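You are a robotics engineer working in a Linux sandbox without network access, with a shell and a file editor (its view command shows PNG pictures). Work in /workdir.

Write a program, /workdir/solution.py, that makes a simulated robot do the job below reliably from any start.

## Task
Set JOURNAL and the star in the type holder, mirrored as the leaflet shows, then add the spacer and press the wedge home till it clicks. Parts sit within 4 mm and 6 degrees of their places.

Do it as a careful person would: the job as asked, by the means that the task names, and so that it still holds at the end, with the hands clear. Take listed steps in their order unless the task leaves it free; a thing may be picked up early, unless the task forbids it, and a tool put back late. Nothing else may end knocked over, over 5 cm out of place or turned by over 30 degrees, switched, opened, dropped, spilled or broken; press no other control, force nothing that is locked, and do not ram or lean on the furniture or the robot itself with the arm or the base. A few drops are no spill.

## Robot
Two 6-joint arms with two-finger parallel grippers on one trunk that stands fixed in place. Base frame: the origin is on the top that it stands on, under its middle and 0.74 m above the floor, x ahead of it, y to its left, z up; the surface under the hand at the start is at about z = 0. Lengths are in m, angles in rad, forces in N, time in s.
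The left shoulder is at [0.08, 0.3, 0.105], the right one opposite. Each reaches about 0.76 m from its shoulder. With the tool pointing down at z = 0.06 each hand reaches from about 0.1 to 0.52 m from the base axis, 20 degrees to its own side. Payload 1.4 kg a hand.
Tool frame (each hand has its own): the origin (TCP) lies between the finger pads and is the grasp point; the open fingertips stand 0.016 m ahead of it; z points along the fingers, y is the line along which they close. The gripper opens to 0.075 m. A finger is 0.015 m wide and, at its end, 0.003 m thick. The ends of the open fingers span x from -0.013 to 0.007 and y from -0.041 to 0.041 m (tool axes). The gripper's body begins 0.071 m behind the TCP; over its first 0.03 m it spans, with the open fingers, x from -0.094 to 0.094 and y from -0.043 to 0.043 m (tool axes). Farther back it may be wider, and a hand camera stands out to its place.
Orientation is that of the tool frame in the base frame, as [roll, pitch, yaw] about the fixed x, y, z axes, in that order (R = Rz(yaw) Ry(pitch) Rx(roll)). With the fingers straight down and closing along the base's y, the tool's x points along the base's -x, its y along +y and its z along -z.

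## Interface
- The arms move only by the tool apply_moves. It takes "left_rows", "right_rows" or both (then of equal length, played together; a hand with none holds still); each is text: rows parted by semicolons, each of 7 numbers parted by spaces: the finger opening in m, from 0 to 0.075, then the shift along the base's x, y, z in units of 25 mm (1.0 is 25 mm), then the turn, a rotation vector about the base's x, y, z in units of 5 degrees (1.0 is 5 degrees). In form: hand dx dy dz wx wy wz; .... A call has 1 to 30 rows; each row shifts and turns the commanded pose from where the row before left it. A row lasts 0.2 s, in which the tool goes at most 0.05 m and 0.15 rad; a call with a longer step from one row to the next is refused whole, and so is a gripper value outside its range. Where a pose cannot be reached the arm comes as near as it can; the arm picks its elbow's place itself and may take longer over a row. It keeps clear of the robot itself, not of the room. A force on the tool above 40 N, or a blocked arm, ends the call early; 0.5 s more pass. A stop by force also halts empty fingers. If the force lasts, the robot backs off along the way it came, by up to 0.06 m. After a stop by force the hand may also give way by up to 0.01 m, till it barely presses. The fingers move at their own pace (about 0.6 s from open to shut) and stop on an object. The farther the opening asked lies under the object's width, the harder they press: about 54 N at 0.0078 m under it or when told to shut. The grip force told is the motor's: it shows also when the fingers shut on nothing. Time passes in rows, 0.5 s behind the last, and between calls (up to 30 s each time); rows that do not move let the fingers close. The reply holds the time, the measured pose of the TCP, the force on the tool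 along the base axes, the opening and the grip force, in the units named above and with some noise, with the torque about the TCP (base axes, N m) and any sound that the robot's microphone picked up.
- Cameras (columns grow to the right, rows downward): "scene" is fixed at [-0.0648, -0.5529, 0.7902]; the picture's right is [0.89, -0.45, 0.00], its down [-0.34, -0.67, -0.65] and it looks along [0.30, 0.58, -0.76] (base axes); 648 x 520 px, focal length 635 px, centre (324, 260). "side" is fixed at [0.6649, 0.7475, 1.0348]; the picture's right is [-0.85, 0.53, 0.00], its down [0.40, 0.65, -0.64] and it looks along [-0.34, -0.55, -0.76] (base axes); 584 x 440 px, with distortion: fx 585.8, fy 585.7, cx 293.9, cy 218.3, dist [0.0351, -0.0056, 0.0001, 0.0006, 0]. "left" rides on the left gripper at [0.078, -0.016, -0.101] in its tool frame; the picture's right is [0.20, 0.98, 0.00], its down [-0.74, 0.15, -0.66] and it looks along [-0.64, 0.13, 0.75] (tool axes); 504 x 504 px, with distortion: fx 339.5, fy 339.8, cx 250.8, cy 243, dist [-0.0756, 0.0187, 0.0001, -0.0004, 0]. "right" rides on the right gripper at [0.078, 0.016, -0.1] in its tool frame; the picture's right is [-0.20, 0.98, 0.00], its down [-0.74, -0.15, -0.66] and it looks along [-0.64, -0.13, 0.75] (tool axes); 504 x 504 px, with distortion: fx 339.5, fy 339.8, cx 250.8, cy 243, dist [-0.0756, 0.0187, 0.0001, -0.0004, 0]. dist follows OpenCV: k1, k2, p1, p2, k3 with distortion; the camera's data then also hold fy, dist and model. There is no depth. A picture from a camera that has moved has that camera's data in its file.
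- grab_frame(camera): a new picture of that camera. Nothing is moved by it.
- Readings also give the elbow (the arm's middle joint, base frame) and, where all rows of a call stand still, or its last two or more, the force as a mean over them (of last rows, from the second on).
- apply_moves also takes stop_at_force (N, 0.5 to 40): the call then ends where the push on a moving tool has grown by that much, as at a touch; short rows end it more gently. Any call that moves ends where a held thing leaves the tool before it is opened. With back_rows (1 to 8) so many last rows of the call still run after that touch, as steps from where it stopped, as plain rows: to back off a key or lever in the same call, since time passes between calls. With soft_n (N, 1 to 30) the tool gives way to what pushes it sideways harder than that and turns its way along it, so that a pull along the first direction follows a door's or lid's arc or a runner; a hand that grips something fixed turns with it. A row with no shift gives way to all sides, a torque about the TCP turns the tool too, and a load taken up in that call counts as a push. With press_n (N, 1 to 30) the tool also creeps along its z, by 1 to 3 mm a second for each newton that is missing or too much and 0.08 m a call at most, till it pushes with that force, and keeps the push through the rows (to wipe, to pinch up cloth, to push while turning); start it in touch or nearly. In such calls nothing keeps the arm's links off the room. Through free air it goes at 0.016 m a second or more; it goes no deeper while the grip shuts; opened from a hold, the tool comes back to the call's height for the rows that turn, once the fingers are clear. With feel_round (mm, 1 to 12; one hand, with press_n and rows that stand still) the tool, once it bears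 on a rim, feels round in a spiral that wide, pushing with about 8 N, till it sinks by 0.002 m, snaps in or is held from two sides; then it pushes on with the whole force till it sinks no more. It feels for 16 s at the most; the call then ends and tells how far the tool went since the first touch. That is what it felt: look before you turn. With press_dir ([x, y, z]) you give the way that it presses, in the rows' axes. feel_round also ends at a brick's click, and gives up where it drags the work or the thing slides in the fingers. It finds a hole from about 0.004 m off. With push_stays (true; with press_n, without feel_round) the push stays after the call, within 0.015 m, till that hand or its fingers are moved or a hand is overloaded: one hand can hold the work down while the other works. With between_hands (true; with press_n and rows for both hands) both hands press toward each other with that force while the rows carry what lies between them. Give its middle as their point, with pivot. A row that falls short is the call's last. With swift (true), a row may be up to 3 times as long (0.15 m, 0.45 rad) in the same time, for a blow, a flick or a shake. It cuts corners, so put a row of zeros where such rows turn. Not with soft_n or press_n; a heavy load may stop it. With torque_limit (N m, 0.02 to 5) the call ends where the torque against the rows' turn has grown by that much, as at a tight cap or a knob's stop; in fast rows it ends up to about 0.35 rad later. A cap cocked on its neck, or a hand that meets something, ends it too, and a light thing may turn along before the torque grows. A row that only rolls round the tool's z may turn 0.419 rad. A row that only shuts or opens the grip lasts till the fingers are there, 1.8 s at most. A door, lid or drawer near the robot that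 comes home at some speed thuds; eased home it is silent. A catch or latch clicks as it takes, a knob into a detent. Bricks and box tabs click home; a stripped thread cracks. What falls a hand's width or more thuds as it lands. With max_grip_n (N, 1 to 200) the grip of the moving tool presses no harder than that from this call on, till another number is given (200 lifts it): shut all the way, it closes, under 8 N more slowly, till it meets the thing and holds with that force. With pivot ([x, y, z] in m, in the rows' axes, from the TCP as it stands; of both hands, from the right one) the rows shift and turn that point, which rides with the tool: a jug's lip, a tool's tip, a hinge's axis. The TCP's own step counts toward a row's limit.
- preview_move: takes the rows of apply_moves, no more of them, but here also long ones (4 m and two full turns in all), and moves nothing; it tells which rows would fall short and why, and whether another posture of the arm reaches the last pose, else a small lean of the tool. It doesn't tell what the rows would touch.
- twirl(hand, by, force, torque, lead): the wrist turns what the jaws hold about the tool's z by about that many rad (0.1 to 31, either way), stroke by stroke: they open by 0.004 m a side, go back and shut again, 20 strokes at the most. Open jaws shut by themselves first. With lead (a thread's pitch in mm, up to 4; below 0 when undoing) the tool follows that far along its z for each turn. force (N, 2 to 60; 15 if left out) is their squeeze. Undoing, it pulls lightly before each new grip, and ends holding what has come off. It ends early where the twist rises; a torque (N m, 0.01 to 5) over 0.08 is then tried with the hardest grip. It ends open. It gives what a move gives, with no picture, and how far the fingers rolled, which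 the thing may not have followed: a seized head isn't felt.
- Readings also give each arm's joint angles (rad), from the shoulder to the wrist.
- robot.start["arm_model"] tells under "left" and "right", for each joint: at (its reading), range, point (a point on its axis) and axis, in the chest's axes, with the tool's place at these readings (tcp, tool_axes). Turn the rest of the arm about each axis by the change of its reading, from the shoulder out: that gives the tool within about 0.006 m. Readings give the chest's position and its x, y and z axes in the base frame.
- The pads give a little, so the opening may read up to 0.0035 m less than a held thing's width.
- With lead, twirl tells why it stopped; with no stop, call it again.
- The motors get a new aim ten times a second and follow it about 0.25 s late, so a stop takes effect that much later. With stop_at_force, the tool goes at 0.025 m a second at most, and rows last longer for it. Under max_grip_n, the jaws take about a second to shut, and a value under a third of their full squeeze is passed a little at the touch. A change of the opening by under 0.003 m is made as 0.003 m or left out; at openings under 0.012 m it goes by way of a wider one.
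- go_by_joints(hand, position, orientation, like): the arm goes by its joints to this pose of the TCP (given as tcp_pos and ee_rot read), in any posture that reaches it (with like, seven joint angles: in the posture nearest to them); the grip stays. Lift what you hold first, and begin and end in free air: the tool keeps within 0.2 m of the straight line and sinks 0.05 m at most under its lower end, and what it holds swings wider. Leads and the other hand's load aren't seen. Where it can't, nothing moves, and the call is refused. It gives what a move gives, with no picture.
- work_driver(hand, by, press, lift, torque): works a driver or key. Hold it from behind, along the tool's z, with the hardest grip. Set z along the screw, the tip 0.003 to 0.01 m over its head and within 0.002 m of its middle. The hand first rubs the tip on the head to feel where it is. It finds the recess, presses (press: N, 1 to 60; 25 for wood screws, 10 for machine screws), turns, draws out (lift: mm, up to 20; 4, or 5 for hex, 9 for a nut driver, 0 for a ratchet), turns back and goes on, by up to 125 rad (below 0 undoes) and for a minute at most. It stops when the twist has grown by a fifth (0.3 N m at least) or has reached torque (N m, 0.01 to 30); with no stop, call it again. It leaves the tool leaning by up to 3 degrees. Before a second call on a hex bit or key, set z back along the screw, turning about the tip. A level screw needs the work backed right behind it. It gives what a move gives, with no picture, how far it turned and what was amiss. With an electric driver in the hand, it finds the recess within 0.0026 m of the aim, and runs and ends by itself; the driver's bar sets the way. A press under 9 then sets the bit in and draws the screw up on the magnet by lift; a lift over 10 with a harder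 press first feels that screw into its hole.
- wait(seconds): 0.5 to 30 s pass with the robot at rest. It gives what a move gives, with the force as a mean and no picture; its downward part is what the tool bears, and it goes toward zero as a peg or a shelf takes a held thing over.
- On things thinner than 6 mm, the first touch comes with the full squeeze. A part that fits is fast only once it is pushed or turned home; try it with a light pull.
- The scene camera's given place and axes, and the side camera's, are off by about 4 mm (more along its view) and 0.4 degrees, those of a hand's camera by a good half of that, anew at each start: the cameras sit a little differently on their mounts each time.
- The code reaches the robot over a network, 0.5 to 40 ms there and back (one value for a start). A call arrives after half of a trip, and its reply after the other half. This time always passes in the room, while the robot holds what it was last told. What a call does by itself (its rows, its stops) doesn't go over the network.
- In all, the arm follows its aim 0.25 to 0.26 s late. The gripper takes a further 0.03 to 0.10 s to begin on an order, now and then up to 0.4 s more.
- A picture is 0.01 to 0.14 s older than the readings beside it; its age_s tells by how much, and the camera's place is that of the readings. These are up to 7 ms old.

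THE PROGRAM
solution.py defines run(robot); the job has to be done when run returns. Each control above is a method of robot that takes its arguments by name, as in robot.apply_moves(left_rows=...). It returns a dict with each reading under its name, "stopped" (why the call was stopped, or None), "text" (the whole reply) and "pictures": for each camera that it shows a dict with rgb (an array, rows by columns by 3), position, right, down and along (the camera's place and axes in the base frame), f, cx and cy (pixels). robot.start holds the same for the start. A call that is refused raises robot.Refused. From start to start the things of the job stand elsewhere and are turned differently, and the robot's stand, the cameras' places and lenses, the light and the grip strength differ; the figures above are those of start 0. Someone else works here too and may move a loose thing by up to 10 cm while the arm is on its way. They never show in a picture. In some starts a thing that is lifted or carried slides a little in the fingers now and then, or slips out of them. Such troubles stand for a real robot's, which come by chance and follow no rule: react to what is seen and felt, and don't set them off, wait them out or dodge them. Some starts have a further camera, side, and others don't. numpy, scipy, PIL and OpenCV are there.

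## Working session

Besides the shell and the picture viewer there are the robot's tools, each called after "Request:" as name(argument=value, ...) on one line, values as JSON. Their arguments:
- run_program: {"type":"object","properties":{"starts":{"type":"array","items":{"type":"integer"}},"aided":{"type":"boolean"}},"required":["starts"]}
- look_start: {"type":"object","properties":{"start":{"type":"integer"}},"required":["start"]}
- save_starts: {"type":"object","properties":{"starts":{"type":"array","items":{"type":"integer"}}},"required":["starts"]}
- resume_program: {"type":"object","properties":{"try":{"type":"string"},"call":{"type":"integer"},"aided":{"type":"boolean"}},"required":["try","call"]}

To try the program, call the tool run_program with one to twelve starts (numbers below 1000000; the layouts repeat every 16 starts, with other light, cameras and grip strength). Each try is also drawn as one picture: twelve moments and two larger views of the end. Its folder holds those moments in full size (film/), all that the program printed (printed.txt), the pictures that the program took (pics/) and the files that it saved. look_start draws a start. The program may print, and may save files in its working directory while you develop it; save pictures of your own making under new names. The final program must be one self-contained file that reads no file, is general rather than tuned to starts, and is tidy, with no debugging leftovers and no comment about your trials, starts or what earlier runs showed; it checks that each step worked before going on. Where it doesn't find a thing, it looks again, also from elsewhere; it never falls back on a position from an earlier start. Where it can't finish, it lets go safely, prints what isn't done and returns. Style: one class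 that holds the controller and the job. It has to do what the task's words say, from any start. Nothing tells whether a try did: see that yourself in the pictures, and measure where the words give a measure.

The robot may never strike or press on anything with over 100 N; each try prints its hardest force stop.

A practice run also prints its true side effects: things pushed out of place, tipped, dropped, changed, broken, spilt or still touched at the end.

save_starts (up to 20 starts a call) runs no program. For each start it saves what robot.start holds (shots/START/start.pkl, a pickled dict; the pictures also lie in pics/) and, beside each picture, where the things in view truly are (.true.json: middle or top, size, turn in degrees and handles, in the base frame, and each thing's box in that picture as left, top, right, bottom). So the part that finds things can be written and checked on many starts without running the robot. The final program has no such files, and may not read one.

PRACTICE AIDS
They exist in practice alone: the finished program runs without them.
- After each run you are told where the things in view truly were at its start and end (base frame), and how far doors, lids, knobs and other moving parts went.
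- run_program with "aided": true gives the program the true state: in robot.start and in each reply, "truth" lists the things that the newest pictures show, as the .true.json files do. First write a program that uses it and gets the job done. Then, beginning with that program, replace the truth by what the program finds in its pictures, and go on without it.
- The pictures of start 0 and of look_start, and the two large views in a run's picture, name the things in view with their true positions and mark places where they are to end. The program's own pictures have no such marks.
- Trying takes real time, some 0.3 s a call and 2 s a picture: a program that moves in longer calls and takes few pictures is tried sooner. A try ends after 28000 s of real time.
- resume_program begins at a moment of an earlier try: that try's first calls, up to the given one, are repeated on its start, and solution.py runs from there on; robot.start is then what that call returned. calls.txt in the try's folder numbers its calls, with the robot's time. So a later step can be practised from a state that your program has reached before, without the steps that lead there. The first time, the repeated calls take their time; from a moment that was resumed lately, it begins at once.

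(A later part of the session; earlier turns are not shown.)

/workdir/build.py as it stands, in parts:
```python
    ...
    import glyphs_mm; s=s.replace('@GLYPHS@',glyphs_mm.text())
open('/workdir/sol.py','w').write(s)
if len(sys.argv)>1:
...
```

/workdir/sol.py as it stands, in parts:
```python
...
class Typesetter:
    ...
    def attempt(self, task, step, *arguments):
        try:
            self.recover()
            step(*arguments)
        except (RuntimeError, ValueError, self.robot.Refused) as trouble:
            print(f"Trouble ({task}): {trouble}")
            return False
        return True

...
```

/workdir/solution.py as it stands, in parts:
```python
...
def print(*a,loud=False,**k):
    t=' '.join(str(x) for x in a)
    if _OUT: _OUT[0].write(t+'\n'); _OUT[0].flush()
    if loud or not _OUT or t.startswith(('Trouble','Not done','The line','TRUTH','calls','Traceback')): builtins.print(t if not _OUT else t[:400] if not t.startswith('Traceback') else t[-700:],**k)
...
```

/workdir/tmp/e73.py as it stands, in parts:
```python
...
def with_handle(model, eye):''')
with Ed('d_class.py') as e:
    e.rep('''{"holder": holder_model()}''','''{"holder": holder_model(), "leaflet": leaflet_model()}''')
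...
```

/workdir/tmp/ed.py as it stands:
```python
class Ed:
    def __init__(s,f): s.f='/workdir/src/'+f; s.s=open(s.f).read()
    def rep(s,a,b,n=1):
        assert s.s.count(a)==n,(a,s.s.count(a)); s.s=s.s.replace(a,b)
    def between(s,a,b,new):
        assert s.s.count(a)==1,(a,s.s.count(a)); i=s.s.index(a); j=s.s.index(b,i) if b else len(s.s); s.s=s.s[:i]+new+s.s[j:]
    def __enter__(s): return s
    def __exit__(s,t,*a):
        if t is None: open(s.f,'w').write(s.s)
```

Request:
resume_program(try="034_start42", call=257, aided=true)

```text
start 42: the program ran to its end; ended at 370 s after 407 calls; force stops 0; side effects: none; picture: runs/038_start42/film.png
truly, at the start (base frame, m): type holder middle [0.454, 0.157, 0.012], turned -151.0 degrees; brass letter middle [0.094, 0.072, 0.012], turned -155.0 degrees; brass letter middle [0.193, 0.017, 0.012], turned 152.0 degrees; brass letter middle [0.75, 0.347, 0.012], turned 54.0 degrees; brass letter middle [0.276, 0.218, 0.012], turned -82.0 degrees; brass letter middle [0.555, 0.312, 0.012], turned -162.0 degrees; brass letter middle [0.646, 0.231, 0.012], turned -94.0 degrees; brass letter middle [0.341, 0.424, 0.012], turned -115.0 degrees; brass star middle [0.454, 0.526, 0.012], turned -179.0 degrees; silver spacer middle [0.225, -0.102, 0.01], turned -137.0 degrees; red wedge middle [0.119, 0.141, 0.008], turned 125.0 degrees; leaflet middle [0.565, -0.111, 0.133], turned -133.0 degrees
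truly, at the end (base frame, m): type holder middle [0.454, 0.157, 0.012], turned -151.0 degrees; brass letter middle [0.347, 0.166, 0.026], turned -152.0 degrees; brass letter middle [0.364, 0.174, 0.026], turned -152.0 degrees; brass letter middle [0.282, -0.015, 0.012], turned 149.0 degrees; brass letter middle [0.276, 0.218, 0.012], turned -82.0 degrees; brass letter middle [0.555, 0.312, 0.012], turned -162.0 degrees; brass letter middle [0.646, 0.231, 0.012], turned -94.0 degrees; brass letter middle [0.341, 0.424, 0.012], turned -115.0 degrees; brass star middle [0.454, 0.526, 0.012], turned -179.0 degrees; silver spacer middle [0.225, -0.102, 0.01], turned -137.0 degrees; red wedge middle [0.119, 0.141, 0.008], turned 125.0 degrees; leaflet middle [0.565, -0.111, 0.133], turned -133.0 degrees
Trouble (x): it slipped out
Trouble (x): it slipped out
TRUTH J [0, -1, 0] y-1 t0 | O [0, 0, 0] y-1 t0 | U [185, 126, -14] y-60 t0 | R [97, -81, -14] y69 t0 | N [-173, -28, -14] y-11 t0 | A [-190, 87, -14] y57 t0 | L [3, -229, -14] y36 t0 | star [-124, -264, -14] y-28 t0 | spacer [400, 175, -14] y14 t0 | wedge [390, -89, -21] y-84 t90
calls 664 real 135 sim 370 MB 232
```

```bash
cd /workdir && cut -c1-170 runs/038_start42/v.txt | head -40
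```

```text
#381 t248 plan U left table lean 51 -> 51 DIAG tip [ 0.6 -0.5 -0.6] camside 0.6 [ 0.24 -0.01] 16.4s 124
   #392 apply_moves stopped in row 7 (left hand): the held thing left the tool; the commanded pose is now the measured one ['stopped in row 7 (left hand): the held thing 
Trouble (x): it slipped out
#392 t267 -- end x from 257
#392 t267  examine brass [0.719, 0.361]
#395 t270  identify [0.714, 0.36] U vs truth [-13.  14.  -0.] 0 tilt 0/0
#395 t270 -- end x from 392
#435 t270 plan U left table lean 51 -> 51 DIAG tip [-0.6  0.5  0.6] camside 0.6 [ 0.24 -0.01] 8.9s 40
#461 t304 -- end x from 395
#471 t304 plan U left holder lean -0 -> -0  tip [0. 0. 1.] camside 1.0  2.7s 10
   #483 apply_moves stopped in row 7 (left hand): the held thing left the tool; the commanded pose is now the measured one ['stopped in row 7 (left hand): the held thing 
Trouble (x): it slipped out
#483 t321 -- end x from 461
#483 t321  examine brass [0.241, -0.01]
#486 t322  identify [0.229, -0.035] None 
#491 t334   leaflet 0.83 0.32 vs truth [   5.   18. -133.] -0 tilt 0/0
#491 t334  identify [0.225, -0.041] None 
#491 t334   decide False [('U', 0.91, 0.71), ('U', 0.86, 0.71), ('U', 0.84, 0.79), ('U', 0.84, 0.79)] 
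#494 t338  identify [0.22, -0.045] None 
#494 t338   decide True [('U', 1.1, 0.69), ('U', 1.06, 0.69), ('U', 0.83, 0.78), ('U', 0.83, 0.78)] ('vs truth [-10.   5.  -0.] 17 tilt 90/90', 'table')
#494 t338 -- end x from 483
#644 t338 plan U right table lean 51 -> -39  tip [-0.6  0.  -0.8] camside -0.4 [ 0.27 -0.01] 21.5s 150
#647 t351   leaflet 0.74 0.46 vs truth [   4.   17. -133.] -0 tilt 0/0
#663 t370 -- end x from 494
TRUTH J [0, -1, 0] y-1 t0 | O [0, 0, 0] y-1 t0 | U [185, 126, -14] y-60 t0 | R [97, -81, -14] y69 t0 | N [-173, -28, -14] y-11 t0 | A [-190, 87, -14] y57 t0 | L [3, -229,
calls 664 real 135 sim 370 MB 232
```

```bash
cd /workdir && sed -n 1,290p src/a_head.py
```

```text
"""Sets JOURNAL, the star, the spacer and the wedge in the type holder.

The hand cameras fit edge models of the holder and the parts. One Kalman filter takes these fits
and learns both where the things are and how far each arm truly lies from its readings.
"""
import collections
import contextlib
import functools
import itertools
import re
from types import SimpleNamespace

import cv2
import numpy as np
from scipy.spatial import ConvexHull
from scipy.spatial.distance import cdist
from scipy.spatial.transform import Rotation

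MM = 1e-3
DEG = np.pi / 180
UP = np.array([0.0, 0.0, 1.0])
HANDS = ("left", "right")

# The line in the leaflet's order, with each part's size (mm) along the channel, across it and up.
# A part's frame lies in its middle and, once the part is set, parallel to the holder's frame.
SIZES = {
    "J": (14.9, 25, 23), "O": (22.3, 25, 23), "U": (19.9, 25, 23), "R": (18.6, 25, 23),
    "N": (21, 25, 23), "A": (23.5, 25, 23), "L": (16.4, 25, 23), "star": (24.7, 25, 23),
    "spacer": (13, 25, 19), "wedge": (16, 25, 30),
}
COLOURS = {name: {"spacer": "grey", "wedge": "red"}.get(name, "brass") for name in SIZES}
LARGEST_BLOB = {"brass": 3500, "red": 1600, "grey": 1000}  # square mm
# The share of a thing's edges that a fit has to find.
LEAST_MATCH = collections.defaultdict(lambda: 0.55, spacer=0.45, wedge=0.45, leaflet=0.45)
REVERSIBLE = ("O", "N", "spacer", "wedge")  # the same after half a turn
GLYPH_PIXEL = 0.7 * MM
# Outlines (x y x y ... in mm) of the mirrored faces; a second outline is a hole.
GLYPHS = {
@GLYPHS@
}

# Holder frame: on the table under the channel's middle, x to the first letter, y to the handle.
FLOOR, RAIL_TOP = 14 * MM, 23 * MM
CHANNEL = (97.5 * MM, 13 * MM)  # half length and half width
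# The holder's plate, rails, stops and handle, each as its middle and half its size in mm.
HOLDER_BLOCKS = [
    ((0, 0, 7), (117, 37, 7)), ((0, 19, 11.5), (109.3, 6, 11.5)), ((0, -19, 11.5), (109.3, 6, 11.5)),
    ((103.4, 0, 11.5), (5.9, 13, 11.5)), ((-103.4, 0, 11.5), (5.9, 13, 11.5)), ((0, 96, 11), (11, 60, 11)),
]

# Marks for the coarse search: height, colour class, weight and a rectangle x0 x1 y0 y1, all in m.
HOLDER_MARKS = [
    (0.017, "grey", 1.0, -0.11, 0.11, -0.03, 0.03), (0.017, "mat", -2.0, -0.115, 0.115, -0.035, 0.035),
    (0.017, "brown", 1.5, -0.009, 0.009, 0.07, 0.152), (0.017, "mat", -0.5, -0.009, 0.009, 0.04, 0.152),
    (0.017, "mat", 0.4, -0.12, 0.12, -0.06, -0.042), (0.017, "mat", 0.2, -0.12, -0.02, 0.042, 0.06),
    (0.017, "mat", 0.2, 0.02, 0.12, 0.042, 0.06), (0.017, "mat", 0.25, 0.122, 0.14, -0.035, 0.035),
    (0.017, "mat", 0.25, -0.14, -0.122, -0.035, 0.035),
]
# Leaflet frame: under the middle of its lower edge, y to where its board leans.
LEAFLET_SIZE, LEAFLET_LEAN = (0.42, 0.297), 26 * DEG
LEAFLET_MARKS = [(0.0, "mat", 1.0, -0.21, 0.21, -0.025, -0.005)] + [
    (z, colour, weight, x0, x1, z * np.tan(LEAFLET_LEAN) - 0.005, z * np.tan(LEAFLET_LEAN) + 0.005)
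    for z in (0.015, 0.06, 0.12, 0.18, 0.25)
    for colour, weight, x0, x1 in (
        ("paper", 0.3, -0.205, 0.205), ("mat", -1.0, -0.205, 0.205), ("print", 0.3, -0.18, 0.18),
        ("mat", 0.15, -0.24, -0.215), ("mat", 0.15, 0.215, 0.24))
]

# A finger in the tool's frame (mm, y counted from its pad): the edges of its outline in the hand's
# camera, and its cross-sections as z, the x of its back and its thickness.
FINGER_EDGES = [
    ((-9.5, -0.35, 11), (-48.8, 2.2, -32)), ((6, 3.3, 13), (6, 7.4, -10)), ((6.2, 8.6, -14), (6.2, 22, -46)),
]
FINGER_SECTIONS = [(16.2, -4, 3), (-12, -31, 8), (-62, -76, 28)]
FINGER_FRONT = 7
FINGERTIP = np.array([1.5, 0, 16.2]) * MM

# Points at the height of the table's top, on which its outline is mapped.
GROUND = np.dstack(np.mgrid[-0.6:1.4:0.01, -1.3:1.3:0.01, 0:1][..., 0])

WIDE_OPEN = 0.075
HOVER = 50 * MM  # how high the hand stays above the pose at which it takes or leaves a part
# Balls (x, y, z, radius) for the robot's pole and its foot.
POLE = np.array([(0, 0, z, 0.025) for z in np.arange(0.06, 0.9, 0.025)])
FOOT = [(0, 0, 0.02, 0.056), (0, 0, 0.06, 0.04)]

# Each arm's errors in the filter, as mean and standard deviation: joint offsets, sag per N m of weight,
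# backlash, joint errors that change with the posture, the pose of its base and the pose of its camera.
ARM_ERRORS = np.concatenate([
    np.array([[0, 0, 0, 0, 0, 0], [2, 2, 2, 2, 2, 2]]) * DEG,
    np.array([[0, 0.1, 0.1, 0.8, 0.8, 0], [0, 0.1, 0.15, 0.4, 0.4, 0.5]]) * DEG,
    np.array([[-0.12, 0, 0, 0, 0, 0], [0.06, 0.02, 0.02, 0.04, 0.08, 0.15]]) * DEG,
    np.array([[0, 0, 0, 0, 0, 0], [0.1, 0.08, 0.12, 0.25, 0.25, 0.3]]) * DEG,
    np.array([[0, 0, 0, 0, 0, 0], [1.5 * MM, 1.5 * MM, 1.5 * MM, 0.3 * DEG, 0.3 * DEG, 0]]),
    np.array([[0, 0, 0, 0, 0, 0], [1.5 * MM, 1.5 * MM, 3 * MM, 0.25 * DEG, 0.25 * DEG, 0.25 * DEG]]),
], 1)
OFFSET, SAG, BACKLASH, DRIFT, BASE, MOUNT = (slice(first, first + 6) for first in range(0, 36, 6))
FRICTION = np.array([0.13, 0.24, 0.27, 0.18, 0.21, 0.25]) * 0.8 * DEG  # how far a joint trails its command
STIFFNESS = np.array([80, 80, 80, 10, 10, 10])  # N m for each rad that a joint is off its command


# ---------------------------------------------------------------------------------------- geometry

def turn(axis, angle):
    """Rotation matrices about the x (0), y (1) or z (2) axis; the angle may be an array."""
    angle = np.asarray(angle, float)
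    i, j = (axis + 1) % 3, (axis + 2) % 3
    matrix = np.zeros(angle.shape + (3, 3))
    matrix[..., axis, axis] = 1
    matrix[..., i, i] = matrix[..., j, j] = np.cos(angle)
    matrix[..., j, i] = np.sin(angle)
    matrix[..., i, j] = -np.sin(angle)
    return matrix


def pose(rotation=np.eye(3), position=(0, 0, 0)):
    rotation, position = np.asarray(rotation, float), np.asarray(position, float)
    matrix = np.zeros(np.broadcast_shapes(rotation.shape[:-2], position.shape[:-1]) + (4, 4))
    matrix[..., :3, :3], matrix[..., :3, 3], matrix[..., 3, 3] = rotation, position, 1
    return matrix


def shift(x=0.0, y=0.0, z=0.0):
    return pose(position=(x, y, z))


def inverse(matrix):
    back = matrix[..., :3, :3].swapaxes(-1, -2)
    return pose(back, -(back @ matrix[..., :3, 3:])[..., 0])


def carry(matrix, points):
    """Points moved by a pose, or by each of several poses."""
    origin = matrix[:3, 3] if matrix.ndim == 2 else matrix[..., None, :3, 3]
    return np.asarray(points) @ matrix[..., :3, :3].swapaxes(-1, -2) + origin


def twist(vector):
    """The pose of a shift and a rotation vector."""
    rotation = Rotation.from_rotvec(np.array(vector[..., 3:]).reshape(-1, 3)).as_matrix()
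    return pose(rotation.reshape(vector.shape[:-1] + (3, 3)), vector[..., :3])


def untwist(matrix):
    rotation = Rotation.from_matrix(matrix[..., :3, :3].reshape(-1, 3, 3)).as_rotvec()
    return np.concatenate([matrix[..., :3, 3], rotation.reshape(matrix.shape[:-2] + (3,))], -1)


def nudged(matrix, vector):
    """A pose shifted, and turned about its own origin, along the axes of its parent frame."""
    return pose(twist(vector)[..., :3, :3] @ matrix[..., :3, :3], matrix[..., :3, 3] + vector[..., :3])


def difference(goal, start):
    """The vector by which start has to be nudged to become goal."""
    rotation = goal[..., :3, :3] @ start[..., :3, :3].swapaxes(-1, -2)
    return untwist(pose(rotation, goal[..., :3, 3] - start[..., :3, 3]))


def length(vectors):
    return np.linalg.norm(vectors, axis=-1)


def spread(x, y, z, about_x, about_y, about_z):
    """Standard deviations of a pose, from mm and degrees."""
    return np.array([x * MM, y * MM, z * MM, about_x * DEG, about_y * DEG, about_z * DEG])


def pointing(heading, lean=0.0):
    """The tool turned down with its camera looking along heading, the fingers leaning that way."""
    return turn(2, heading) @ turn(1, np.pi - np.asarray(lean))


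def squared(matrix, axis):
    """The pose turned by the least that lays one of its own axes along this axis of its parent frame."""
    own = np.abs(matrix[axis, :3]).argmax()
    correction = Rotation.align_vectors(np.eye(3)[axis] * np.sign(matrix[axis, own]), matrix[:3, own])[0]
    return pose(correction.as_matrix() @ matrix[:3, :3], matrix[:3, 3])


def corners(half, middle=(0, 0, 0)):
    return np.array(list(itertools.product((-1, 1), repeat=3))) * half + middle


def box_distance(points, frame, half):
    outside = np.abs(carry(inverse(frame), points)) - half
    return length(np.maximum(outside, 0)) + np.minimum(outside.max(-1), 0)


def faces_of(points):
    return np.unique(ConvexHull(points).equations.round(7), axis=0)


def hidden(points, eye, faces):
    """Whether a convex solid lies between the points and the eye."""
    height = points @ faces[:, :3].T + faces[:, 3] + 0.2 * MM
    rate = (eye - points) @ faces[:, :3].T
    crossing = -height / np.where(np.abs(rate) < 1e-12, 1e-12, rate)
    return np.where(rate < 0, crossing, 0).max(1).clip(0) < np.where(rate >= 0, crossing, 1).min(1)


# ------------------------------------------------------------------------------------------ models

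def edge_model(segments, spacing):
    """Points along segments (start, end, whether its left side is the bright one)."""
    points, directions, bright = [], [], []
    for start, end, flag in segments:
        step = np.subtract(end, start)
        count = max(1, int(length(step) / spacing))
        for share in (np.arange(count) + 0.5) / count:
            points.append(start + share * step)
            directions.append(step / length(step))
            bright.append(flag)
    return SimpleNamespace(points=np.array(points), directions=np.array(directions), bright=np.array(bright, bool))


def glyph_outlines(name):
    return [np.array(text.split(), float).reshape(-1, 2) * MM for text in GLYPHS.get(name, ())]


def part_model(name):
    x, y, z = np.array(SIZES[name]) / 2
    levels, marks = [(x, y, -z), (x, y, z)], []
    if name == "wedge":
        levels = [(5.7, 10.65, -z), (x + 0.15, y + 0.15, 3.2 - z), (x + 0.15, y + 0.15, z)]
        marks = [((-4 * side, rib + 0.7 * side, z), (4 * side, rib + 0.7 * side, z))
                 for rib in np.arange(-2, 3) * 3.95 for side in (1, -1)]
    if name in GLYPHS:
        levels = [(x, y, 1.2 - z), (x + 0.35, y + 0.35, z - 1.5), (x - 0.4, y - 0.4, z - 0.7)]
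    rings = np.array(levels)[:, None] * [(1, 1, 1), (-1, 1, 1), (-1, -1, 1), (1, -1, 1)]
    plain = [(ring[i - 1], ring[i]) for ring in (rings[:1] if name in GLYPHS else rings) for i in range(4)]
    plain += [pair for low, high in zip(rings, rings[1:]) for pair in zip(low, high) if length(pair[1] - pair[0]) > 2]
    if name in GLYPHS:
        loops = [rings[1], rings[2, ::-1]] + [np.insert(line / MM, 2, z + 0.4, 1) for line in glyph_outlines(name)]
        marks = [(loop[i - 1], loop[i]) for loop in loops for i in range(len(loop))]
    model = edge_model([(np.array(a) * MM, np.array(b) * MM, bright)
                        for bright, lines in enumerate((plain, marks)) for a, b in lines], 1.5 * MM)
    model.half, model.hull = np.array([x, y, z]) * MM, rings.reshape(-1, 3) * MM
    model.solids = [faces_of(model.hull)]
    return model


def place_of(name):
    """The part's pose in the holder: the leaflet spreads the line evenly over the channel."""
    widths = np.array([size[0] for size in SIZES.values()]) * MM
    gap, index = (2 * CHANNEL[0] - widths.sum()) / (len(widths) + 1), list(SIZES).index(name)
    along = CHANNEL[0] - widths[:index].sum() - widths[index] / 2 - (index + 1) * gap
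    return shift(along, 0, FLOOR + SIZES[name][2] * MM / 2)


def twins_of(name):
    """The turns that leave the part looking the same."""
    turns = [np.eye(3), turn(2, np.pi), turn(0, np.pi), turn(1, np.pi)]
    return pose(turns[:4 if name == "spacer" else 2 if name in REVERSIBLE else 1])


def grasps_of(model):
    """Poses of the tool in the part's frame, on two faces or on two opposite edges, and a cost for a thin hold."""
    tips = np.array(list(itertools.product((-7, -4, 0, 4, 8), [0], (-5, -3.5, -2.5, -1, 1)))) * MM
    leans = np.r_[-55, -51, np.arange(-45, 46, 7.5)] * DEG
    holds = (pose(turn(1, leans))[:, None] @ pose(position=tips - FINGERTIP)).reshape(-1, 4, 4)
    pads = carry(holds, np.array([(x, 0, z) for z in np.arange(15, -8, -2) for x in np.arange(6, z - 20, -2)]) * MM)
    tools, costs = [], []
    for resting in restings():
        x, y, z = model.half @ np.abs(resting)
        for skew, breadth, penalty in ((0, x, 0), (np.arctan2(x, y), 3 * MM, 3)):
            touching = np.all(np.abs(pads) < np.array([breadth, y, z]) - 0.5 * MM, -1)
            count = touching.sum(1)
            lever = length(np.einsum("gp,gpi->gi", touching, pads)) / count.clip(1)
            firm = count >= (11 if skew else 8)
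            tools += list(pose(resting @ turn(2, skew)) @ holds[firm])
            costs += list(penalty + 30 / count[firm] + (lever[firm] / (10 * MM)) ** 2)
    return np.array(tools), np.array(costs)


def holder_model():
    (reach, width), floor, top = np.array(CHANNEL) / MM, FLOOR / MM, RAIL_TOP / MM
    lines = []
    for side in (1, -1):
        for x, y, z in ((116.6, 36.8, floor - 0.5), (109.3, 25.1, top), (109.3, 25.1, floor), (reach, width, floor)):
            lines += [((-x, side * y, z), (x, side * y, z)), ((side * x, -y, z), (side * x, y, z))]
        lines += [((-109, side * (width + 1), top), (109, side * (width + 1), top)),
                  ((-reach, side * width, top - 1), (reach, side * width, top - 1)),
                  ((side * reach, -width, top), (side * reach, width, top)),
                  ((95.5, -31 + side * 4.3, floor), (81, -31, floor))]
    lines += [((x, -26.7, floor), (x, -35.3, floor)) for x in (32.4, 74.6, 95.5)]
    model = edge_model([(np.array(a) * MM, np.array(b) * MM, False) for a, b in lines], 3 * MM)
    blocks = [((116.6, 36.8, floor / 2 - 0.3), (0, 0, floor / 2)), ((9.5, 43, 9.5), (0, 112, 11))]
    model.solids = [faces_of(corners(half, middle) * MM) for half, middle in blocks]
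    for side in (1, -1):
```

```bash
cd /workdir && sed -n 290,529p src/a_head.py; cat src/b_find.py
```

```text
    for side in (1, -1):
        profile = ((width, 0), (width, top - 1), (width + 1, top), (25.1, top), (25.1, 0))
        model.solids.append(faces_of(np.array([(x, side * y, z) for x in (-109.3, 109.3) for y, z in profile]) * MM))
        stop = corners(((109.3 - reach) / 2, width, top / 2), (side * (109.3 + reach) / 2, 0, top / 2))
        model.solids.append(faces_of(stop * MM))
    return model


def leaflet_model():
    """The lower outline of the leaflet's stand, each edge with the stand on its left as seen from above."""
    x, foot, board = LEAFLET_SIZE[0] / 2, np.array([0, 0.19, 0]), turn(0, -LEAFLET_LEAN) @ UP
    left, right = np.array([(-x, 0, 0), (x, 0, 0)])
    lines = [(left, right), (right, right + foot), (left + foot, left), (right, right + 0.1 * board),
             (left + 0.1 * board, left)]
    model = edge_model([(*line, True) for line in lines], 3 * MM)
    model.solids = [faces_of([end + way for end in (left, right) for way in (0, foot, LEAFLET_SIZE[1] * board)])]
    return model


def with_handle(model, eye):
    """The holder's edge model with the outline of its round handle as seen from the eye."""
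    axis = np.array([0, 0, 11 * MM])
    toward = (eye - axis) * [1, 0, 1]
    distance = np.linalg.norm(toward)
    toward /= distance
    segments = []
    for side, (radius, near, far) in itertools.product((1, -1), ((11, 72, 152), (4.7, 42, 62))):
        sine = radius * MM / distance
        rim = axis + radius * MM * (toward * sine + side * np.sqrt(1 - sine ** 2) * toward[::-1] * [1, 0, -1])
        segments.append((rim + [0, near * MM, 0], rim + [0, far * MM, 0], False))
    handle = edge_model(segments, 3 * MM)
    return SimpleNamespace(**{key: np.concatenate([getattr(model, key), value]) for key, value in vars(handle).items()})


def on_finger(points, side, opening):
    return (np.array(points) * MM + [0, opening / 2, 0]) * [1, side, 1]


def finger_model(opening):
    return edge_model([(*on_finger(edge, side, opening), False) for edge in FINGER_EDGES for side in (1, -1)], 1.5 * MM)


def hand_hulls(opening):
    """The corners of convex solids that hold the fingers and the gripper's body."""
    rings = [[(x, y, z) for x in (back - 0.5, FINGER_FRONT + 0.5) for y in (0, thickness + 0.5)]
             for z, back, thickness in FINGER_SECTIONS]
    fingers = [on_finger(low + high, side, opening) for low, high in zip(rings, rings[1:]) for side in (1, -1)]
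    return fingers + [corners((51, 70, 23), (-43, 0, -78)) * MM]


def hand_balls(opening, camera_side):
    """Balls that stand for the hand: x, y, z in the tool's frame, radius, and the berth that the robot gives them."""
    levels = np.array(FINGER_SECTIONS)[::-1].T
    finger = []
    for z in (16.2, 11, 4, -5, -16, -30, -46):
        back, thickness = np.interp(z, levels[0], levels[1]), np.interp(z, levels[0], levels[2])
        finger += [(x, y, z) for x in (FINGER_FRONT, back) for y in (0, thickness if x > 0 else 3)]
        finger += [((back + FINGER_FRONT) / 2, thickness, z)]
    balls = [(*point, 0, 15) for side in (1, -1) for point in on_finger(finger, side, opening) / MM]
    balls += [(x, y, -76, 16, 28) for x in (-79, -44, -8) for y in (-30, 0, 30)]
    balls += [(-94, y, -62, 0, 28) for y in (-30, 0, 30)]
    balls += [(x, camera_side * 16 + y, z, 0, 3) for x, z in ((86, -93), (100, -109.5)) for y in (-18, 18)]
    balls += [(84, camera_side * 16, -110, 15, 3), (50, 0, -112, 16, 3), (15, 0, -108, 16, 3), (-44, 0, -120, 34, 3)]
    return np.array(balls) * MM


@functools.cache
def glyph_picture(name):
    """The face of a letter as a small picture, with y growing along the rows."""
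    size = (np.array(SIZES[name][:2]) - 1.6) * MM // GLYPH_PIXEL
    picture = np.zeros((int(size[1]) * 8, int(size[0]) * 8), np.uint8)
    cv2.fillPoly(picture, [np.int32(8 * line / GLYPH_PIXEL + 4 * size) for line in glyph_outlines(name)], 255)
    return cv2.GaussianBlur(cv2.resize(picture, np.int32(size), interpolation=cv2.INTER_AREA).astype("f4"), (0, 0), 0.6)


def restings():
    """The 24 ways in which a block's axes can lie along the axes of another frame."""
    return Rotation.create_group("O").as_matrix().round()


# ---------------------------------------------------------------------------------------- pictures

def project(picture, points):
    """Pixels of points given in the camera's frame."""
    depth = np.maximum(points[..., 2], 1e-3)
    x, y = points[..., 0] / depth, points[..., 1] / depth
    k1, k2, p1, p2, k3 = picture.get("dist", np.zeros(5))
    square = np.minimum(x * x + y * y, 2.0)
    scale = 1 + square * (k1 + square * (k2 + square * k3))
    u = x * scale + 2 * p1 * x * y + p2 * (square + 2 * x * x)
    v = y * scale + p1 * (square + 2 * y * y) + 2 * p2 * x * y
    return np.stack([picture["cx"] + picture["f"] * u, picture["cy"] + picture.get("fy", picture["f"]) * v], -1)


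def ray(picture, pixels):
    """The unit rays through pixels in the camera's frame."""
    lens = np.array([[picture["f"], 0, picture["cx"]], [0, picture.get("fy", picture["f"]), picture["cy"]], [0, 0, 1]])
    flat = cv2.undistortPoints(pixels.reshape(-1, 1, 2).copy(), lens, np.array(picture.get("dist", np.zeros(5)), float))
    directions = np.insert(flat.reshape(pixels.shape), 2, 1, axis=-1)
    return directions / length(directions)[..., None]


def camera_of(picture):
    left, _, right = np.linalg.svd(np.array([picture[axis] for axis in ("right", "down", "along")]).T)
    return pose(left @ right, picture["position"])


def sample(image, pixels):
    """The image at these pixels, and zero beyond its border."""
    grid = np.float32(pixels.clip(-1e4, 1e4))
    if grid.ndim == 2:
        return cv2.remap(image, grid[None], None, cv2.INTER_LINEAR)[0]
    return cv2.remap(image, grid, None, cv2.INTER_LINEAR)


def colour_classes(rgb, usable):
    """Masks of the colours that matter, told by how they differ from the green of the table."""
    smooth = cv2.GaussianBlur(np.float32(rgb), (0, 0), 1.0)
    logs = np.log(smooth + 3)
    red, blue, light = logs[..., 0] - logs[..., 1], logs[..., 2] - logs[..., 1], logs[..., 1]
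    green = usable & (red < -0.15) & (blue < -0.03) & (blue > -0.5)
    table_seen = green.sum() > 500
    red, blue, light = (layer - np.median(layer[green if table_seen else usable]) for layer in (red, blue, light))
    neutral = (red > 0.2) & (red < 0.8) & (blue > -0.1)
    rough = cv2.blur(np.abs(light - cv2.GaussianBlur(light, (0, 0), 3)), (15, 15))
    classes = {
        "mat": (np.abs(red) < 0.2) & (np.abs(blue) < 0.25) & table_seen,
        "grey": neutral & (blue > 0.05),
        "paper": neutral & (light > 0.15),
        "print": neutral & (light > -0.2) & (rough > 0.035),
        "brown": (red > 0.45) & (blue < 0.1) & (blue > -0.6) & (light < 0),
        "brass": (blue < -0.22) & (red > 0.1) & (red - blue > 0.55) & (red < 1.2),
        "red": (red > 0.9) & (blue > -0.15),
    }
    return {name: np.float32(mask & usable) for name, mask in classes.items()}


def edge_steps(image, pixels, normals, bright, reach, keep):
    """Offsets and strengths of the clearest colour steps along the normals through the pixels."""
    across = np.arange(-reach - 2.5, reach + 2.51, 0.5)
    tangents = normals[:, ::-1] * [1, -1]
    lines = pixels[:, None] + normals[:, None] * across[:, None]
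    profile = np.mean([sample(image, lines + tangents[:, None] * along) for along in (-1.5, 0, 1.5)], 0)
    slope = (2 * (profile[:, 3:-1] - profile[:, 1:-3]) + profile[:, 4:] - profile[:, :-4]) / 4
    size = np.where(bright[:, None], slope.mean(-1).clip(0), np.sqrt((slope ** 2).mean(-1)))
    before, at, after = size[:, :-2], size[:, 1:-1], size[:, 2:]
    level = profile[:, 3:-3].mean(-1) + 0.2 * image[::8, ::8].mean()
    peaks = np.where((at > before) & (at >= after), at / level, 0)
    offsets = across[3:-3] + 0.25 * (before - after) / np.minimum(before - 2 * at + after, -1e-6)
    best = np.argsort(-peaks, 1)[:, :keep]
    strength = np.take_along_axis(peaks, best, 1) ** 2
    return np.take_along_axis(offsets, best, 1), strength / (strength + 0.05 ** 2)


def align(jacobian, offsets, strengths, guess, prior, prior_mean, widths):
    """The pose step that lays model points on colour steps, with softly chosen, narrowing matches."""
    for width in widths:
        weights = strengths * np.exp(-0.5 * ((offsets - (jacobian @ guess)[:, None]) / width) ** 2)
        total = weights.sum(1)
        aims = (weights * offsets).sum(1) / np.maximum(total, 1e-12)
        trust = 0.3 * total / (total + 0.15) / width ** 2
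        information, pull = jacobian.T @ (jacobian * trust[:, None]), jacobian.T @ (trust * aims)
        guess = np.linalg.solve(information + prior, pull + prior @ prior_mean)
    match = (strengths * np.exp(-0.5 * (offsets - (jacobian @ guess)[:, None]) ** 2)).max(1)
    return SimpleNamespace(step=guess, information=information, pull=pull, match=match, score=match.mean())


def fit_edges(view, model, guess, covariance, solids=(), tries=6):
    """Fits an edge model near a guess of its pose in the camera's frame.

    Solids that may hide it come as pairs of a pose in the camera's frame and their faces.
    The result holds the pose, how well it matches, and what the picture alone says with its covariance.
    """
    random = np.random.default_rng(0)
    prior, place, result = np.linalg.inv(covariance), guess, None
    for stage in range(3):
        points = carry(place, model.points)
        pixels = project(view.picture, points)
        along = project(view.picture, carry(place, model.points + model.directions * MM)) - pixels
        inside = (points[:, 2] > 0.03) & (np.hypot(points[:, 0], points[:, 1]) < 1.3 * points[:, 2])
        shown = np.ones(len(points), bool)
        for frame, faces in solids:
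            frame = inverse(place if frame is None else frame)
            shown &= ~hidden(carry(frame, points), frame[:3, 3], faces)
        seen = shown & inside & (sample(view.depth, pixels) > points[:, 2])
        if seen.sum() < 20:
            return None
        pixels, own = pixels[seen], model.points[seen]
        normals = along[seen, ::-1] * [1, -1] / np.linalg.norm(along[seen], axis=1, keepdims=True).clip(1e-9)
        moved = project(view.picture, carry(place @ twist(np.eye(6) * 1e-5), own))
        jacobian = ((moved - pixels) * normals).sum(-1).T / 1e-5
        doubt = np.sqrt(np.mean(np.sum(jacobian @ covariance * jacobian, 1)))
        reach = (int(np.clip(2.5 * doubt + 3, 5, 36)), 6 if doubt > 4 else 4, 3)[stage]
        offsets, strengths = edge_steps(view.image, pixels, normals, model.bright[seen], reach, 4 + reach // 7)
        widths = np.geomspace(max(reach / 4.5, 1), 0.8 if stage == 2 else 1.1, 5 + reach // 6)
        starts = [np.zeros(6)]
        if reach > 4:
            scatter = np.linalg.cholesky(np.linalg.inv(prior + jacobian.T @ jacobian / len(own) * (5 / reach) ** 2))
            starts += [scatter @ random.normal(size=6) for _ in range(tries if stage == 0 else tries // 4)]
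        home = -untwist(inverse(guess) @ place)
        result = max((align(jacobian, offsets, strengths, start, prior, home, widths) for start in starts),
                     key=lambda fit: fit.score - 0.001 * (fit.step - home) @ prior @ (fit.step - home))
        anchor, place = place, place @ twist(result.step)
    loose = np.diag(spread(30, 30, 30, 20, 20, 20) ** -2.0)
    result.covariance = np.linalg.inv(result.information + loose)
    result.measured = anchor @ twist(result.covariance @ (result.pull + loose @ result.step))
    result.pose, result.share = place, seen.sum() / shown.sum()
    result.outline = np.average(result.match, weights=np.where(model.bright[seen], 0.05, 1))
    return result


def coarse_search(views, marks, allowed, pixel=0.005):
    """The level pose at an allowed point of the table at which the marks agree best with the views' colours."""
    xs, ys = np.arange(-0.35, 1.05, pixel), np.arange(-1.0, 1.0, pixel)
    maps = {}
    for height in {mark[0] for mark in marks}:
        grid = np.stack([*np.meshgrid(xs, ys), np.full((len(ys), len(xs)), height)], -1)
        pixels = [project(view.picture, carry(inverse(view.camera), grid)) for view in views]
        cover = sum(sample(view.free, at) for view, at in zip(views, pixels)).clip(1)
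        for colour in {mark[1] for mark in marks if mark[0] == height}:
            maps[height, colour] = sum(sample(view.colours[colour], at) for view, at in zip(views, pixels)) / cover
    radius = int(np.abs([mark[3:] for mark in marks]).max() * 1.3 / pixel)
    offsets = np.stack(np.meshgrid(*[np.arange(-radius, radius + 1) * pixel] * 2), -1)
    within = allowed(np.dstack(np.meshgrid(xs, ys))) & (np.hypot(*np.meshgrid(xs, ys)) < 0.9)

    def best_at(heading):
        x, y = np.moveaxis(offsets @ turn(2, heading)[:2, :2], -1, 0)
        kernels = {key: np.zeros(x.shape, "f4") for key in maps}
        for height, colour, weight, x0, x1, y0, y1 in marks:
            area = (x >= x0) & (x <= x1) & (y >= y0) & (y <= y1)
            kernels[height, colour] += area * np.float32(weight / area.sum())
        score = within * sum(cv2.filter2D(maps[key], -1, kernels[key], borderType=cv2.BORDER_CONSTANT) for key in maps)
        row, column = np.unravel_index(score.argmax(), score.shape)
        return score.max(), heading, xs[column], ys[row]

    rough = max(best_at(heading) for heading in np.arange(0, 360, 10) * DEG)
    _, heading, x, y = max(best_at(rough[1] + offset) for offset in np.arange(-6, 7, 2) * DEG)
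    return pose(turn(2, heading), (x, y, 0))




def render(view, solids, margin=0.0):
    """For each pixel, the distance to the nearest of these placed solids and a number for the face seen there."""
    height, width = view.image.shape[:2]
    rays = np.float32(ray(view.picture, np.dstack(np.mgrid[0.5:height:2, 0.5:width:2][::-1]))).transpose(2, 0, 1)
    distance, face = np.full(rays.shape[1:], 9, "f4"), np.zeros(rays.shape[1:], "f4")
    for number, (place, faces) in enumerate(solids, 1):
        eye = inverse(place) @ view.camera
        rate = np.tensordot(np.float32(faces[:, :3] @ eye[:3, :3]), rays, 1) + 1e-12
        crossing = np.float32(margin - faces[:, :3] @ eye[:3, 3] - faces[:, 3])[:, None, None] / rate
        entry = np.where(rate < 0, crossing, 0)
        hit = entry.max(0) < np.minimum(np.where(rate > 0, crossing, 9).min(0), distance)
        distance[hit], face[hit] = entry[:, hit].max(0), 100 * number + entry[:, hit].argmax(0)
    return [cv2.resize(layer, (width, height), interpolation=cv2.INTER_NEAREST) for layer in (distance, face)]


def find_blobs(view, colour, known):
    """Patches of a part's colour and size outside the known ones, each with the spot where the part would stand."""
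    found, free = [], view.free * ~known
    mask = cv2.morphologyEx(np.uint8(view.colours[colour] * free), cv2.MORPH_CLOSE, np.ones((5, 5), np.uint8))
    mask = cv2.morphologyEx(mask, cv2.MORPH_OPEN, np.ones((3, 3), np.uint8))
    for outline in cv2.findContours(mask, cv2.RETR_EXTERNAL, cv2.CHAIN_APPROX_NONE)[0]:
        if len(outline) < 12:
            continue
        patch = cv2.drawContours(np.zeros_like(mask), [outline], 0, 1, cv2.FILLED)
        sight = ray(view.picture, np.argwhere(patch).mean(0)[::-1])
        direction = view.camera[:3, :3] @ sight
        distance = (view.camera[2, 3] - 16 * MM) / max(-direction[2], 1e-3)
        area = patch.sum() * sight[2] ** 3 * (distance / view.picture["f"] / MM) ** 2
        rim = cv2.dilate(patch, np.ones((11, 11), np.uint8)) > cv2.dilate(patch, np.ones((5, 5), np.uint8))
        ground = view.colours["mat"] + view.colours["grey"] * (colour != "grey")
        if direction[2] < -0.3 and 130 < area < LARGEST_BLOB[colour] and ground[rim].sum() > 0.5 * free[rim].sum():
            found.append(SimpleNamespace(colour=colour, spot=view.camera[:3, 3] + distance * direction,
                                         clear=view.free[rim].mean() > 0.9 and distance < 0.33))
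    return found


def face_matches(view, place, names, play):
    """For each letter: how like its face the picture is within this play of a pose, its name and its best pose."""
    radius = int((11.5 * MM + play) / GLYPH_PIXEL)
    steps = np.arange(-radius, radius + 1) * GLYPH_PIXEL
    grid = np.stack(np.meshgrid(steps, steps, [SIZES["J"][2] * MM / 2]), -1)[:, :, 0]
    patch = sample(view.image, project(view.picture, carry(inverse(view.camera) @ place, grid)))
    brightness, matches = np.sqrt(patch[..., 1]), []
    for name in names:
        face = glyph_picture(name)
        _, likeness, _, corner = cv2.minMaxLoc(cv2.matchTemplate(brightness, face, cv2.TM_CCOEFF_NORMED))
        middle = corner + (np.array(face.shape[::-1]) - 1) / 2 - radius
        matches.append((likeness, name, place @ shift(*middle * GLYPH_PIXEL)))
    return matches


def read_face(view, spot, names):
    """The likeness, name and pose of the letters that may stand upright near the spot, likeliest first."""
    middle = (*spot[:2], SIZES["J"][2] * MM / 2)
    rings = zip(*[face_matches(view, pose(turn(2, heading), middle), names, 11 * MM)
                  for heading in np.arange(0, 360, 6) * DEG])
    peaks = [ring[i] for ring in rings for i in range(-1, len(ring) - 1)
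             if ring[i - 1][0] < ring[i][0] >= ring[i + 1][0]]
    return sorted(peaks, key=lambda match: -match[0])


def face_vote(view, name, place):
    """How much the picture speaks for the letter's face being at this pose, or against it if below zero."""
    sight = view.camera[:3, 3] - place[:3, 3]
    facing = place[:3, 2] @ sight / length(sight)
    if name not in GLYPHS or facing < 0.25:
        return 0.0
    return min(1.0, 4 * (facing - 0.25)) * (face_matches(view, place, [name], 2 * MM)[0][0] - 0.35 - 0.25 * facing)


def sight_spread(place, across, along, tilt, swivel, up):
    """The covariance of a pose in the camera's frame, from its spread across and along the line of sight
    and from that of its tilt and of its turn about up."""
    sight, up = place[:3, :3].T @ place[:3, 3], place[:3, :3].T @ up
    covariance = np.diag([across] * 3 + [tilt] * 3) ** 2
    covariance[:3, :3] += np.outer(sight, sight) * along ** 2
    covariance[3:, 3:] += np.outer(up, up) * swivel ** 2
    return covariance


def clues(view, colour, alike, parts, holder):
    """Layers that tell of an unknown thing of this colour: where its colour or another is, where there are
    edges that the known solids don't explain, and how far away these solids are."""
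    distance, face = render(view, parts + holder)
    others = np.max([view.colours[other] for other in ("mat", *LARGEST_BLOB) if other != colour], 0)
    area = view.colours[colour] * (render(view, alike, 1.5 * MM)[1] == 0) - others * (1 - view.colours[colour])
    logs = np.log(cv2.GaussianBlur(view.image, (0, 0), 1) + 0.2 * view.image.mean())
    slope = np.sqrt(np.mean(np.square(np.gradient(logs, axis=(0, 1))), (0, 3)))
    explained = cv2.morphologyEx(face, cv2.MORPH_GRADIENT, np.ones((5, 5), np.uint8)) > 0
    explained |= (face > 0) & (face < 100 * (len(parts) + 1))
    edges = slope ** 2 / (slope ** 2 + max(0.015, 3 * np.median(slope)) ** 2) - 0.2
    return np.dstack([cv2.GaussianBlur(area, (0, 0), 3.5), cv2.GaussianBlur(edges * view.free * ~explained, (0, 0), 1),
                      distance])


def clue_scores(views, name, places):
    """How well the part's block agrees with the views' clues at each of these poses."""
    half, normals = np.array(SIZES[name]) / 2, np.r_[np.eye(3), -np.eye(3)]
    lattice = np.array([point for point in itertools.product(np.linspace(-1, 1, 5), repeat=3) if 1 in np.abs(point)])
    on_face = lattice @ normals.T == 1
    areas = on_face * np.tile(half.prod() / half, 2) / 2.0 ** (1 + on_face.sum(1, keepdims=True))
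    total = np.zeros(len(places))
    for view in views:
        seen = inverse(view.camera) @ places
        points = np.float32(carry(seen, lattice * half * MM))
        area, edges, distance = np.moveaxis(sample(view.clues, project(view.picture, points)), -1, 0)
        facing = (-np.einsum("ni,nij->nj", seen[:, :3, 3], seen[:, :3, :3]) @ normals.T).clip(0)
        facing /= length(seen[:, :3, 3:].swapaxes(1, 2))
        mirroring = (name == "spacer") & (places[:, 2, :3] @ normals.T < 0.6)
        outline = ((facing > 0.1) @ on_face.T) * (on_face.sum(1) > 1)
        total += ((area * ((facing * ~mirroring) @ areas.T) + 12 * edges * outline)
                  * (length(points) < distance + 2 * MM)).sum(1)
    return total / len(views)


def seen_at(view, name, place):
    """The pose shifted along the table to where this view has the part; the arms' errors differ from view to view."""
    shifts = np.mgrid[-22:23:2, -22:23:2, 0:1].reshape(3, -1).T
    places = pose(position=shifts * MM) @ place
    return places[np.argmax(clue_scores([view], name, places) - 0.4 * length(shifts) ** 2)]


def likely_poses(views, name, spot, radius, heights, random):
    """The poses near the spot that agree best with the clues: level on the table, and any way on those heights."""
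    half, found = np.array(SIZES[name]) / 2 * MM, []
    for supports, freedom in (([0], [1, 1, 0, 0, 0, 1]), (heights, np.ones(6))):
        rotations = turn(2, random.uniform(0, np.pi / 2, 30000)) @ random.choice(restings(), 30000)
        lift = random.choice(supports, len(rotations)) + np.abs(rotations[:, 2]) @ half
        places = pose(rotations, np.c_[spot[:2] + random.uniform(-radius, radius, (len(lift), 2)), lift])
        votes = sum(sample(cv2.GaussianBlur(view.clues[..., :2].sum(-1), (0, 0), 9),
                           project(view.picture, carry(inverse(view.camera), places[:, :3, 3]))) for view in views)
        places = places[np.argsort(-votes)[:3000]]
        scores = clue_scores(views, name, places)
        for count, size in zip(np.geomspace(150, 8, 12).astype(int), np.geomspace(1, 0.15, 12)):
            steps = random.normal(0, size * spread(3, 3, 3, 16, 16, 16), (count, 14, 6)) * freedom
            steps[:, 0] = 0
            broods = nudged(places[np.argsort(-scores)[:count], None], steps)
            broods[..., :2, 3] = broods[..., :2, 3].clip(spot[:2] - radius, spot[:2] + radius)
            broods[..., 2, 3] = np.maximum(broods[..., 2, 3], np.abs(broods[..., 2, :3]) @ half)
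            scores = clue_scores(views, name, broods.reshape(-1, 4, 4)).reshape(count, -1)
            places, scores = broods[np.arange(count), scores.argmax(1)], scores.max(1)
        found.append((scores.max(), places[scores.argmax()]))
    return found
```

```bash
cd /workdir/tmp && cat > e91.py <<'EOF'
from ed import Ed
with Ed('d_class.py') as e:
    e.rep('except (RuntimeError, ValueError, self.robot.Refused) as trouble:','except (RuntimeError, ValueError, LookupError, self.robot.Refused) as trouble:')
EOF
python3 e91.py; cd ..; sed -i "s#^open('/workdir/sol.py'#import re; s=re.sub(r'\\\\n{4,}','\\\\n\\\\n\\\\n',s)\n&#" build.py; cat build.py; python3 build.py final; wc solution.py; awk 'length>120' solution.py; python3 -m pyflakes solution.py; python3 -m pycodestyle --max-line-length=120 solution.py | head; grep -n -i "truth\|debug\|open(\|pickle\|start [0-9]\|print(" solution.py; sed -n 36,62p solution.py | cut -c1-130; python3 - <<'EOF'
import ast,re
s=open('/workdir/solution.py').read(); t=ast.parse(s)
names=[n.name for n in ast.walk(t) if isinstance(n,ast.FunctionDef)]+[x.id for n in t.body if isinstance(n,ast.Assign) for tt in n.targets for x in ast.walk(tt) if isinstance(x,ast.Name)]
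print([n for n in names if len(re.findall(r'\b'+n+r'\b',s))<2])
EOF
cp -r src src_c9a
```

```text
import sys,glob
sys.path.insert(0,'/workdir/tmp')
s=''.join(open(f).read() for f in sorted(glob.glob('/workdir/src/[a-y]_*.py')))
if '@GLYPHS@' in s:
    import glyphs_mm; s=s.replace('@GLYPHS@',glyphs_mm.text())
import re; s=re.sub(r'\n{4,}','\n\n\n',s)
open('/workdir/sol.py','w').write(s)
if len(sys.argv)>1:
    if sys.argv[1]!='final': s+='\n\n'+open('/workdir/src/z_debug.py').read()+'\n'+' \n'.join(sys.argv[2:])+'\n'
    open('/workdir/solution.py','w').write(s)
  1930  13424 106999 solution.py
1901:            print(f"Trouble ({task}): {trouble}")
1926:        print("Not done: " + "; ".join(left) if left else "The line is set and the wedge has clicked home.")
GLYPH_PIXEL = 0.7 * MM
# Outlines (x y x y ... in mm) of the mirrored faces; a second outline is a hole.
GLYPHS = {
    "J": ["-5.6 9.6 -5.6 -5 -4.4 -7.9 -2.6 -9.3 0 -9.8 2.5 -9.3 4.5 -7.8 5.7 -4.3 2.1 -3.6 1.3 -5.9 0 -6.4 -1.2 "
          "-6 -2 -4.7 -2 6.3 1.2 6.3 1.2 9.6"],
    "O": ["9.4 0 8.8 4.1 6.9 7.1 3.9 9 0 9.7 -3.9 9 -6.9 7.1 -8.8 4.1 -9.5 0 -8.9 -4.1 -6.9 -7.1 -3.9 -9 0 -9.6 "
          "3.9 -9 6.9 -7.1 8.8 -4.1",
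          "4.6 -3.4 2.8 -5.6 0 -6.3 -2.9 -5.7 -4.7 -3.4 -5.4 0 -4.7 3.4 -2.9 5.6 0 6.4 2.9 5.7 4.7 3.4 5.3 0"],
    "U": ["-8.1 9.7 -8.1 -2.7 -7.5 -5.7 -5.8 -7.9 -3.4 -9.2 0 -9.7 3.4 -9.3 5.9 -8 7.5 -5.8 8.1 -2.7 8.2 9.6 4.1 "
          "9.6 4 -3 2.9 -5.5 0 -6.4 -2.9 -5.5 -4 -3 -4 9.7"],
    "R": ["7.4 9.7 -1.3 9.7 -4.5 8.9 -6.4 6.8 -6.9 3.9 -6.2 0.6 -3.5 -1.8 -7.6 -9.7 -3.6 -9.6 0 -2.5 3.8 -2.3 3.9 "
          "-9.7 7.4 -9.7",
          "3.8 0.9 -1.2 1 -2.9 1.8 -3.4 3.7 -2.9 5.5 -1.2 6.3 3.8 6.3"],
    "N": ["-8.6 9.6 -8.7 -9.7 -3.6 -9.6 4.9 4.8 4.6 -9.6 8.6 -9.6 8.7 9.6 3.6 9.6 -4.9 -4.8 -4.6 9.6"],
    "A": ["-2.6 9.6 -10.1 -9.6 -5.6 -9.6 -3.7 -4.8 3.7 -4.8 5.6 -9.6 10.1 -9.7 2.6 9.6",
          "0 6.3 2.7 -1.6 -2.7 -1.5"],
    "L": ["6.3 9.7 2.7 9.7 2.5 -6.2 -6.4 -6.2 -6.4 -9.6 6.3 -9.6"],
    "star": ["0 11.1 -2.9 3.9 -10.6 3.4 -4.6 -1.5 -6.7 -9 -0.1 -4.7 6.7 -9 4.5 -1.4 10.5 3.5 2.8 3.9"],
}

# Holder frame: on the table under the channel's middle, x to the first letter, y to the handle.
FLOOR, RAIL_TOP = 14 * MM, 23 * MM
CHANNEL = (97.5 * MM, 13 * MM)  # half length and half width
# The holder's plate, rails, stops and handle, each as its middle and half its size in mm.
HOLDER_BLOCKS = [
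    ((0, 0, 7), (117, 37, 7)), ((0, 19, 11.5), (109.3, 6, 11.5)), ((0, -19, 11.5), (109.3, 6, 11.5)),
    ((103.4, 0, 11.5), (5.9, 13, 11.5)), ((-103.4, 0, 11.5), (5.9, 13, 11.5)), ((0, 96, 11), (11, 60, 11)),
['run', '__init__']
python3.13: No module named pyflakes
python3.13: No module named pycodestyle
```

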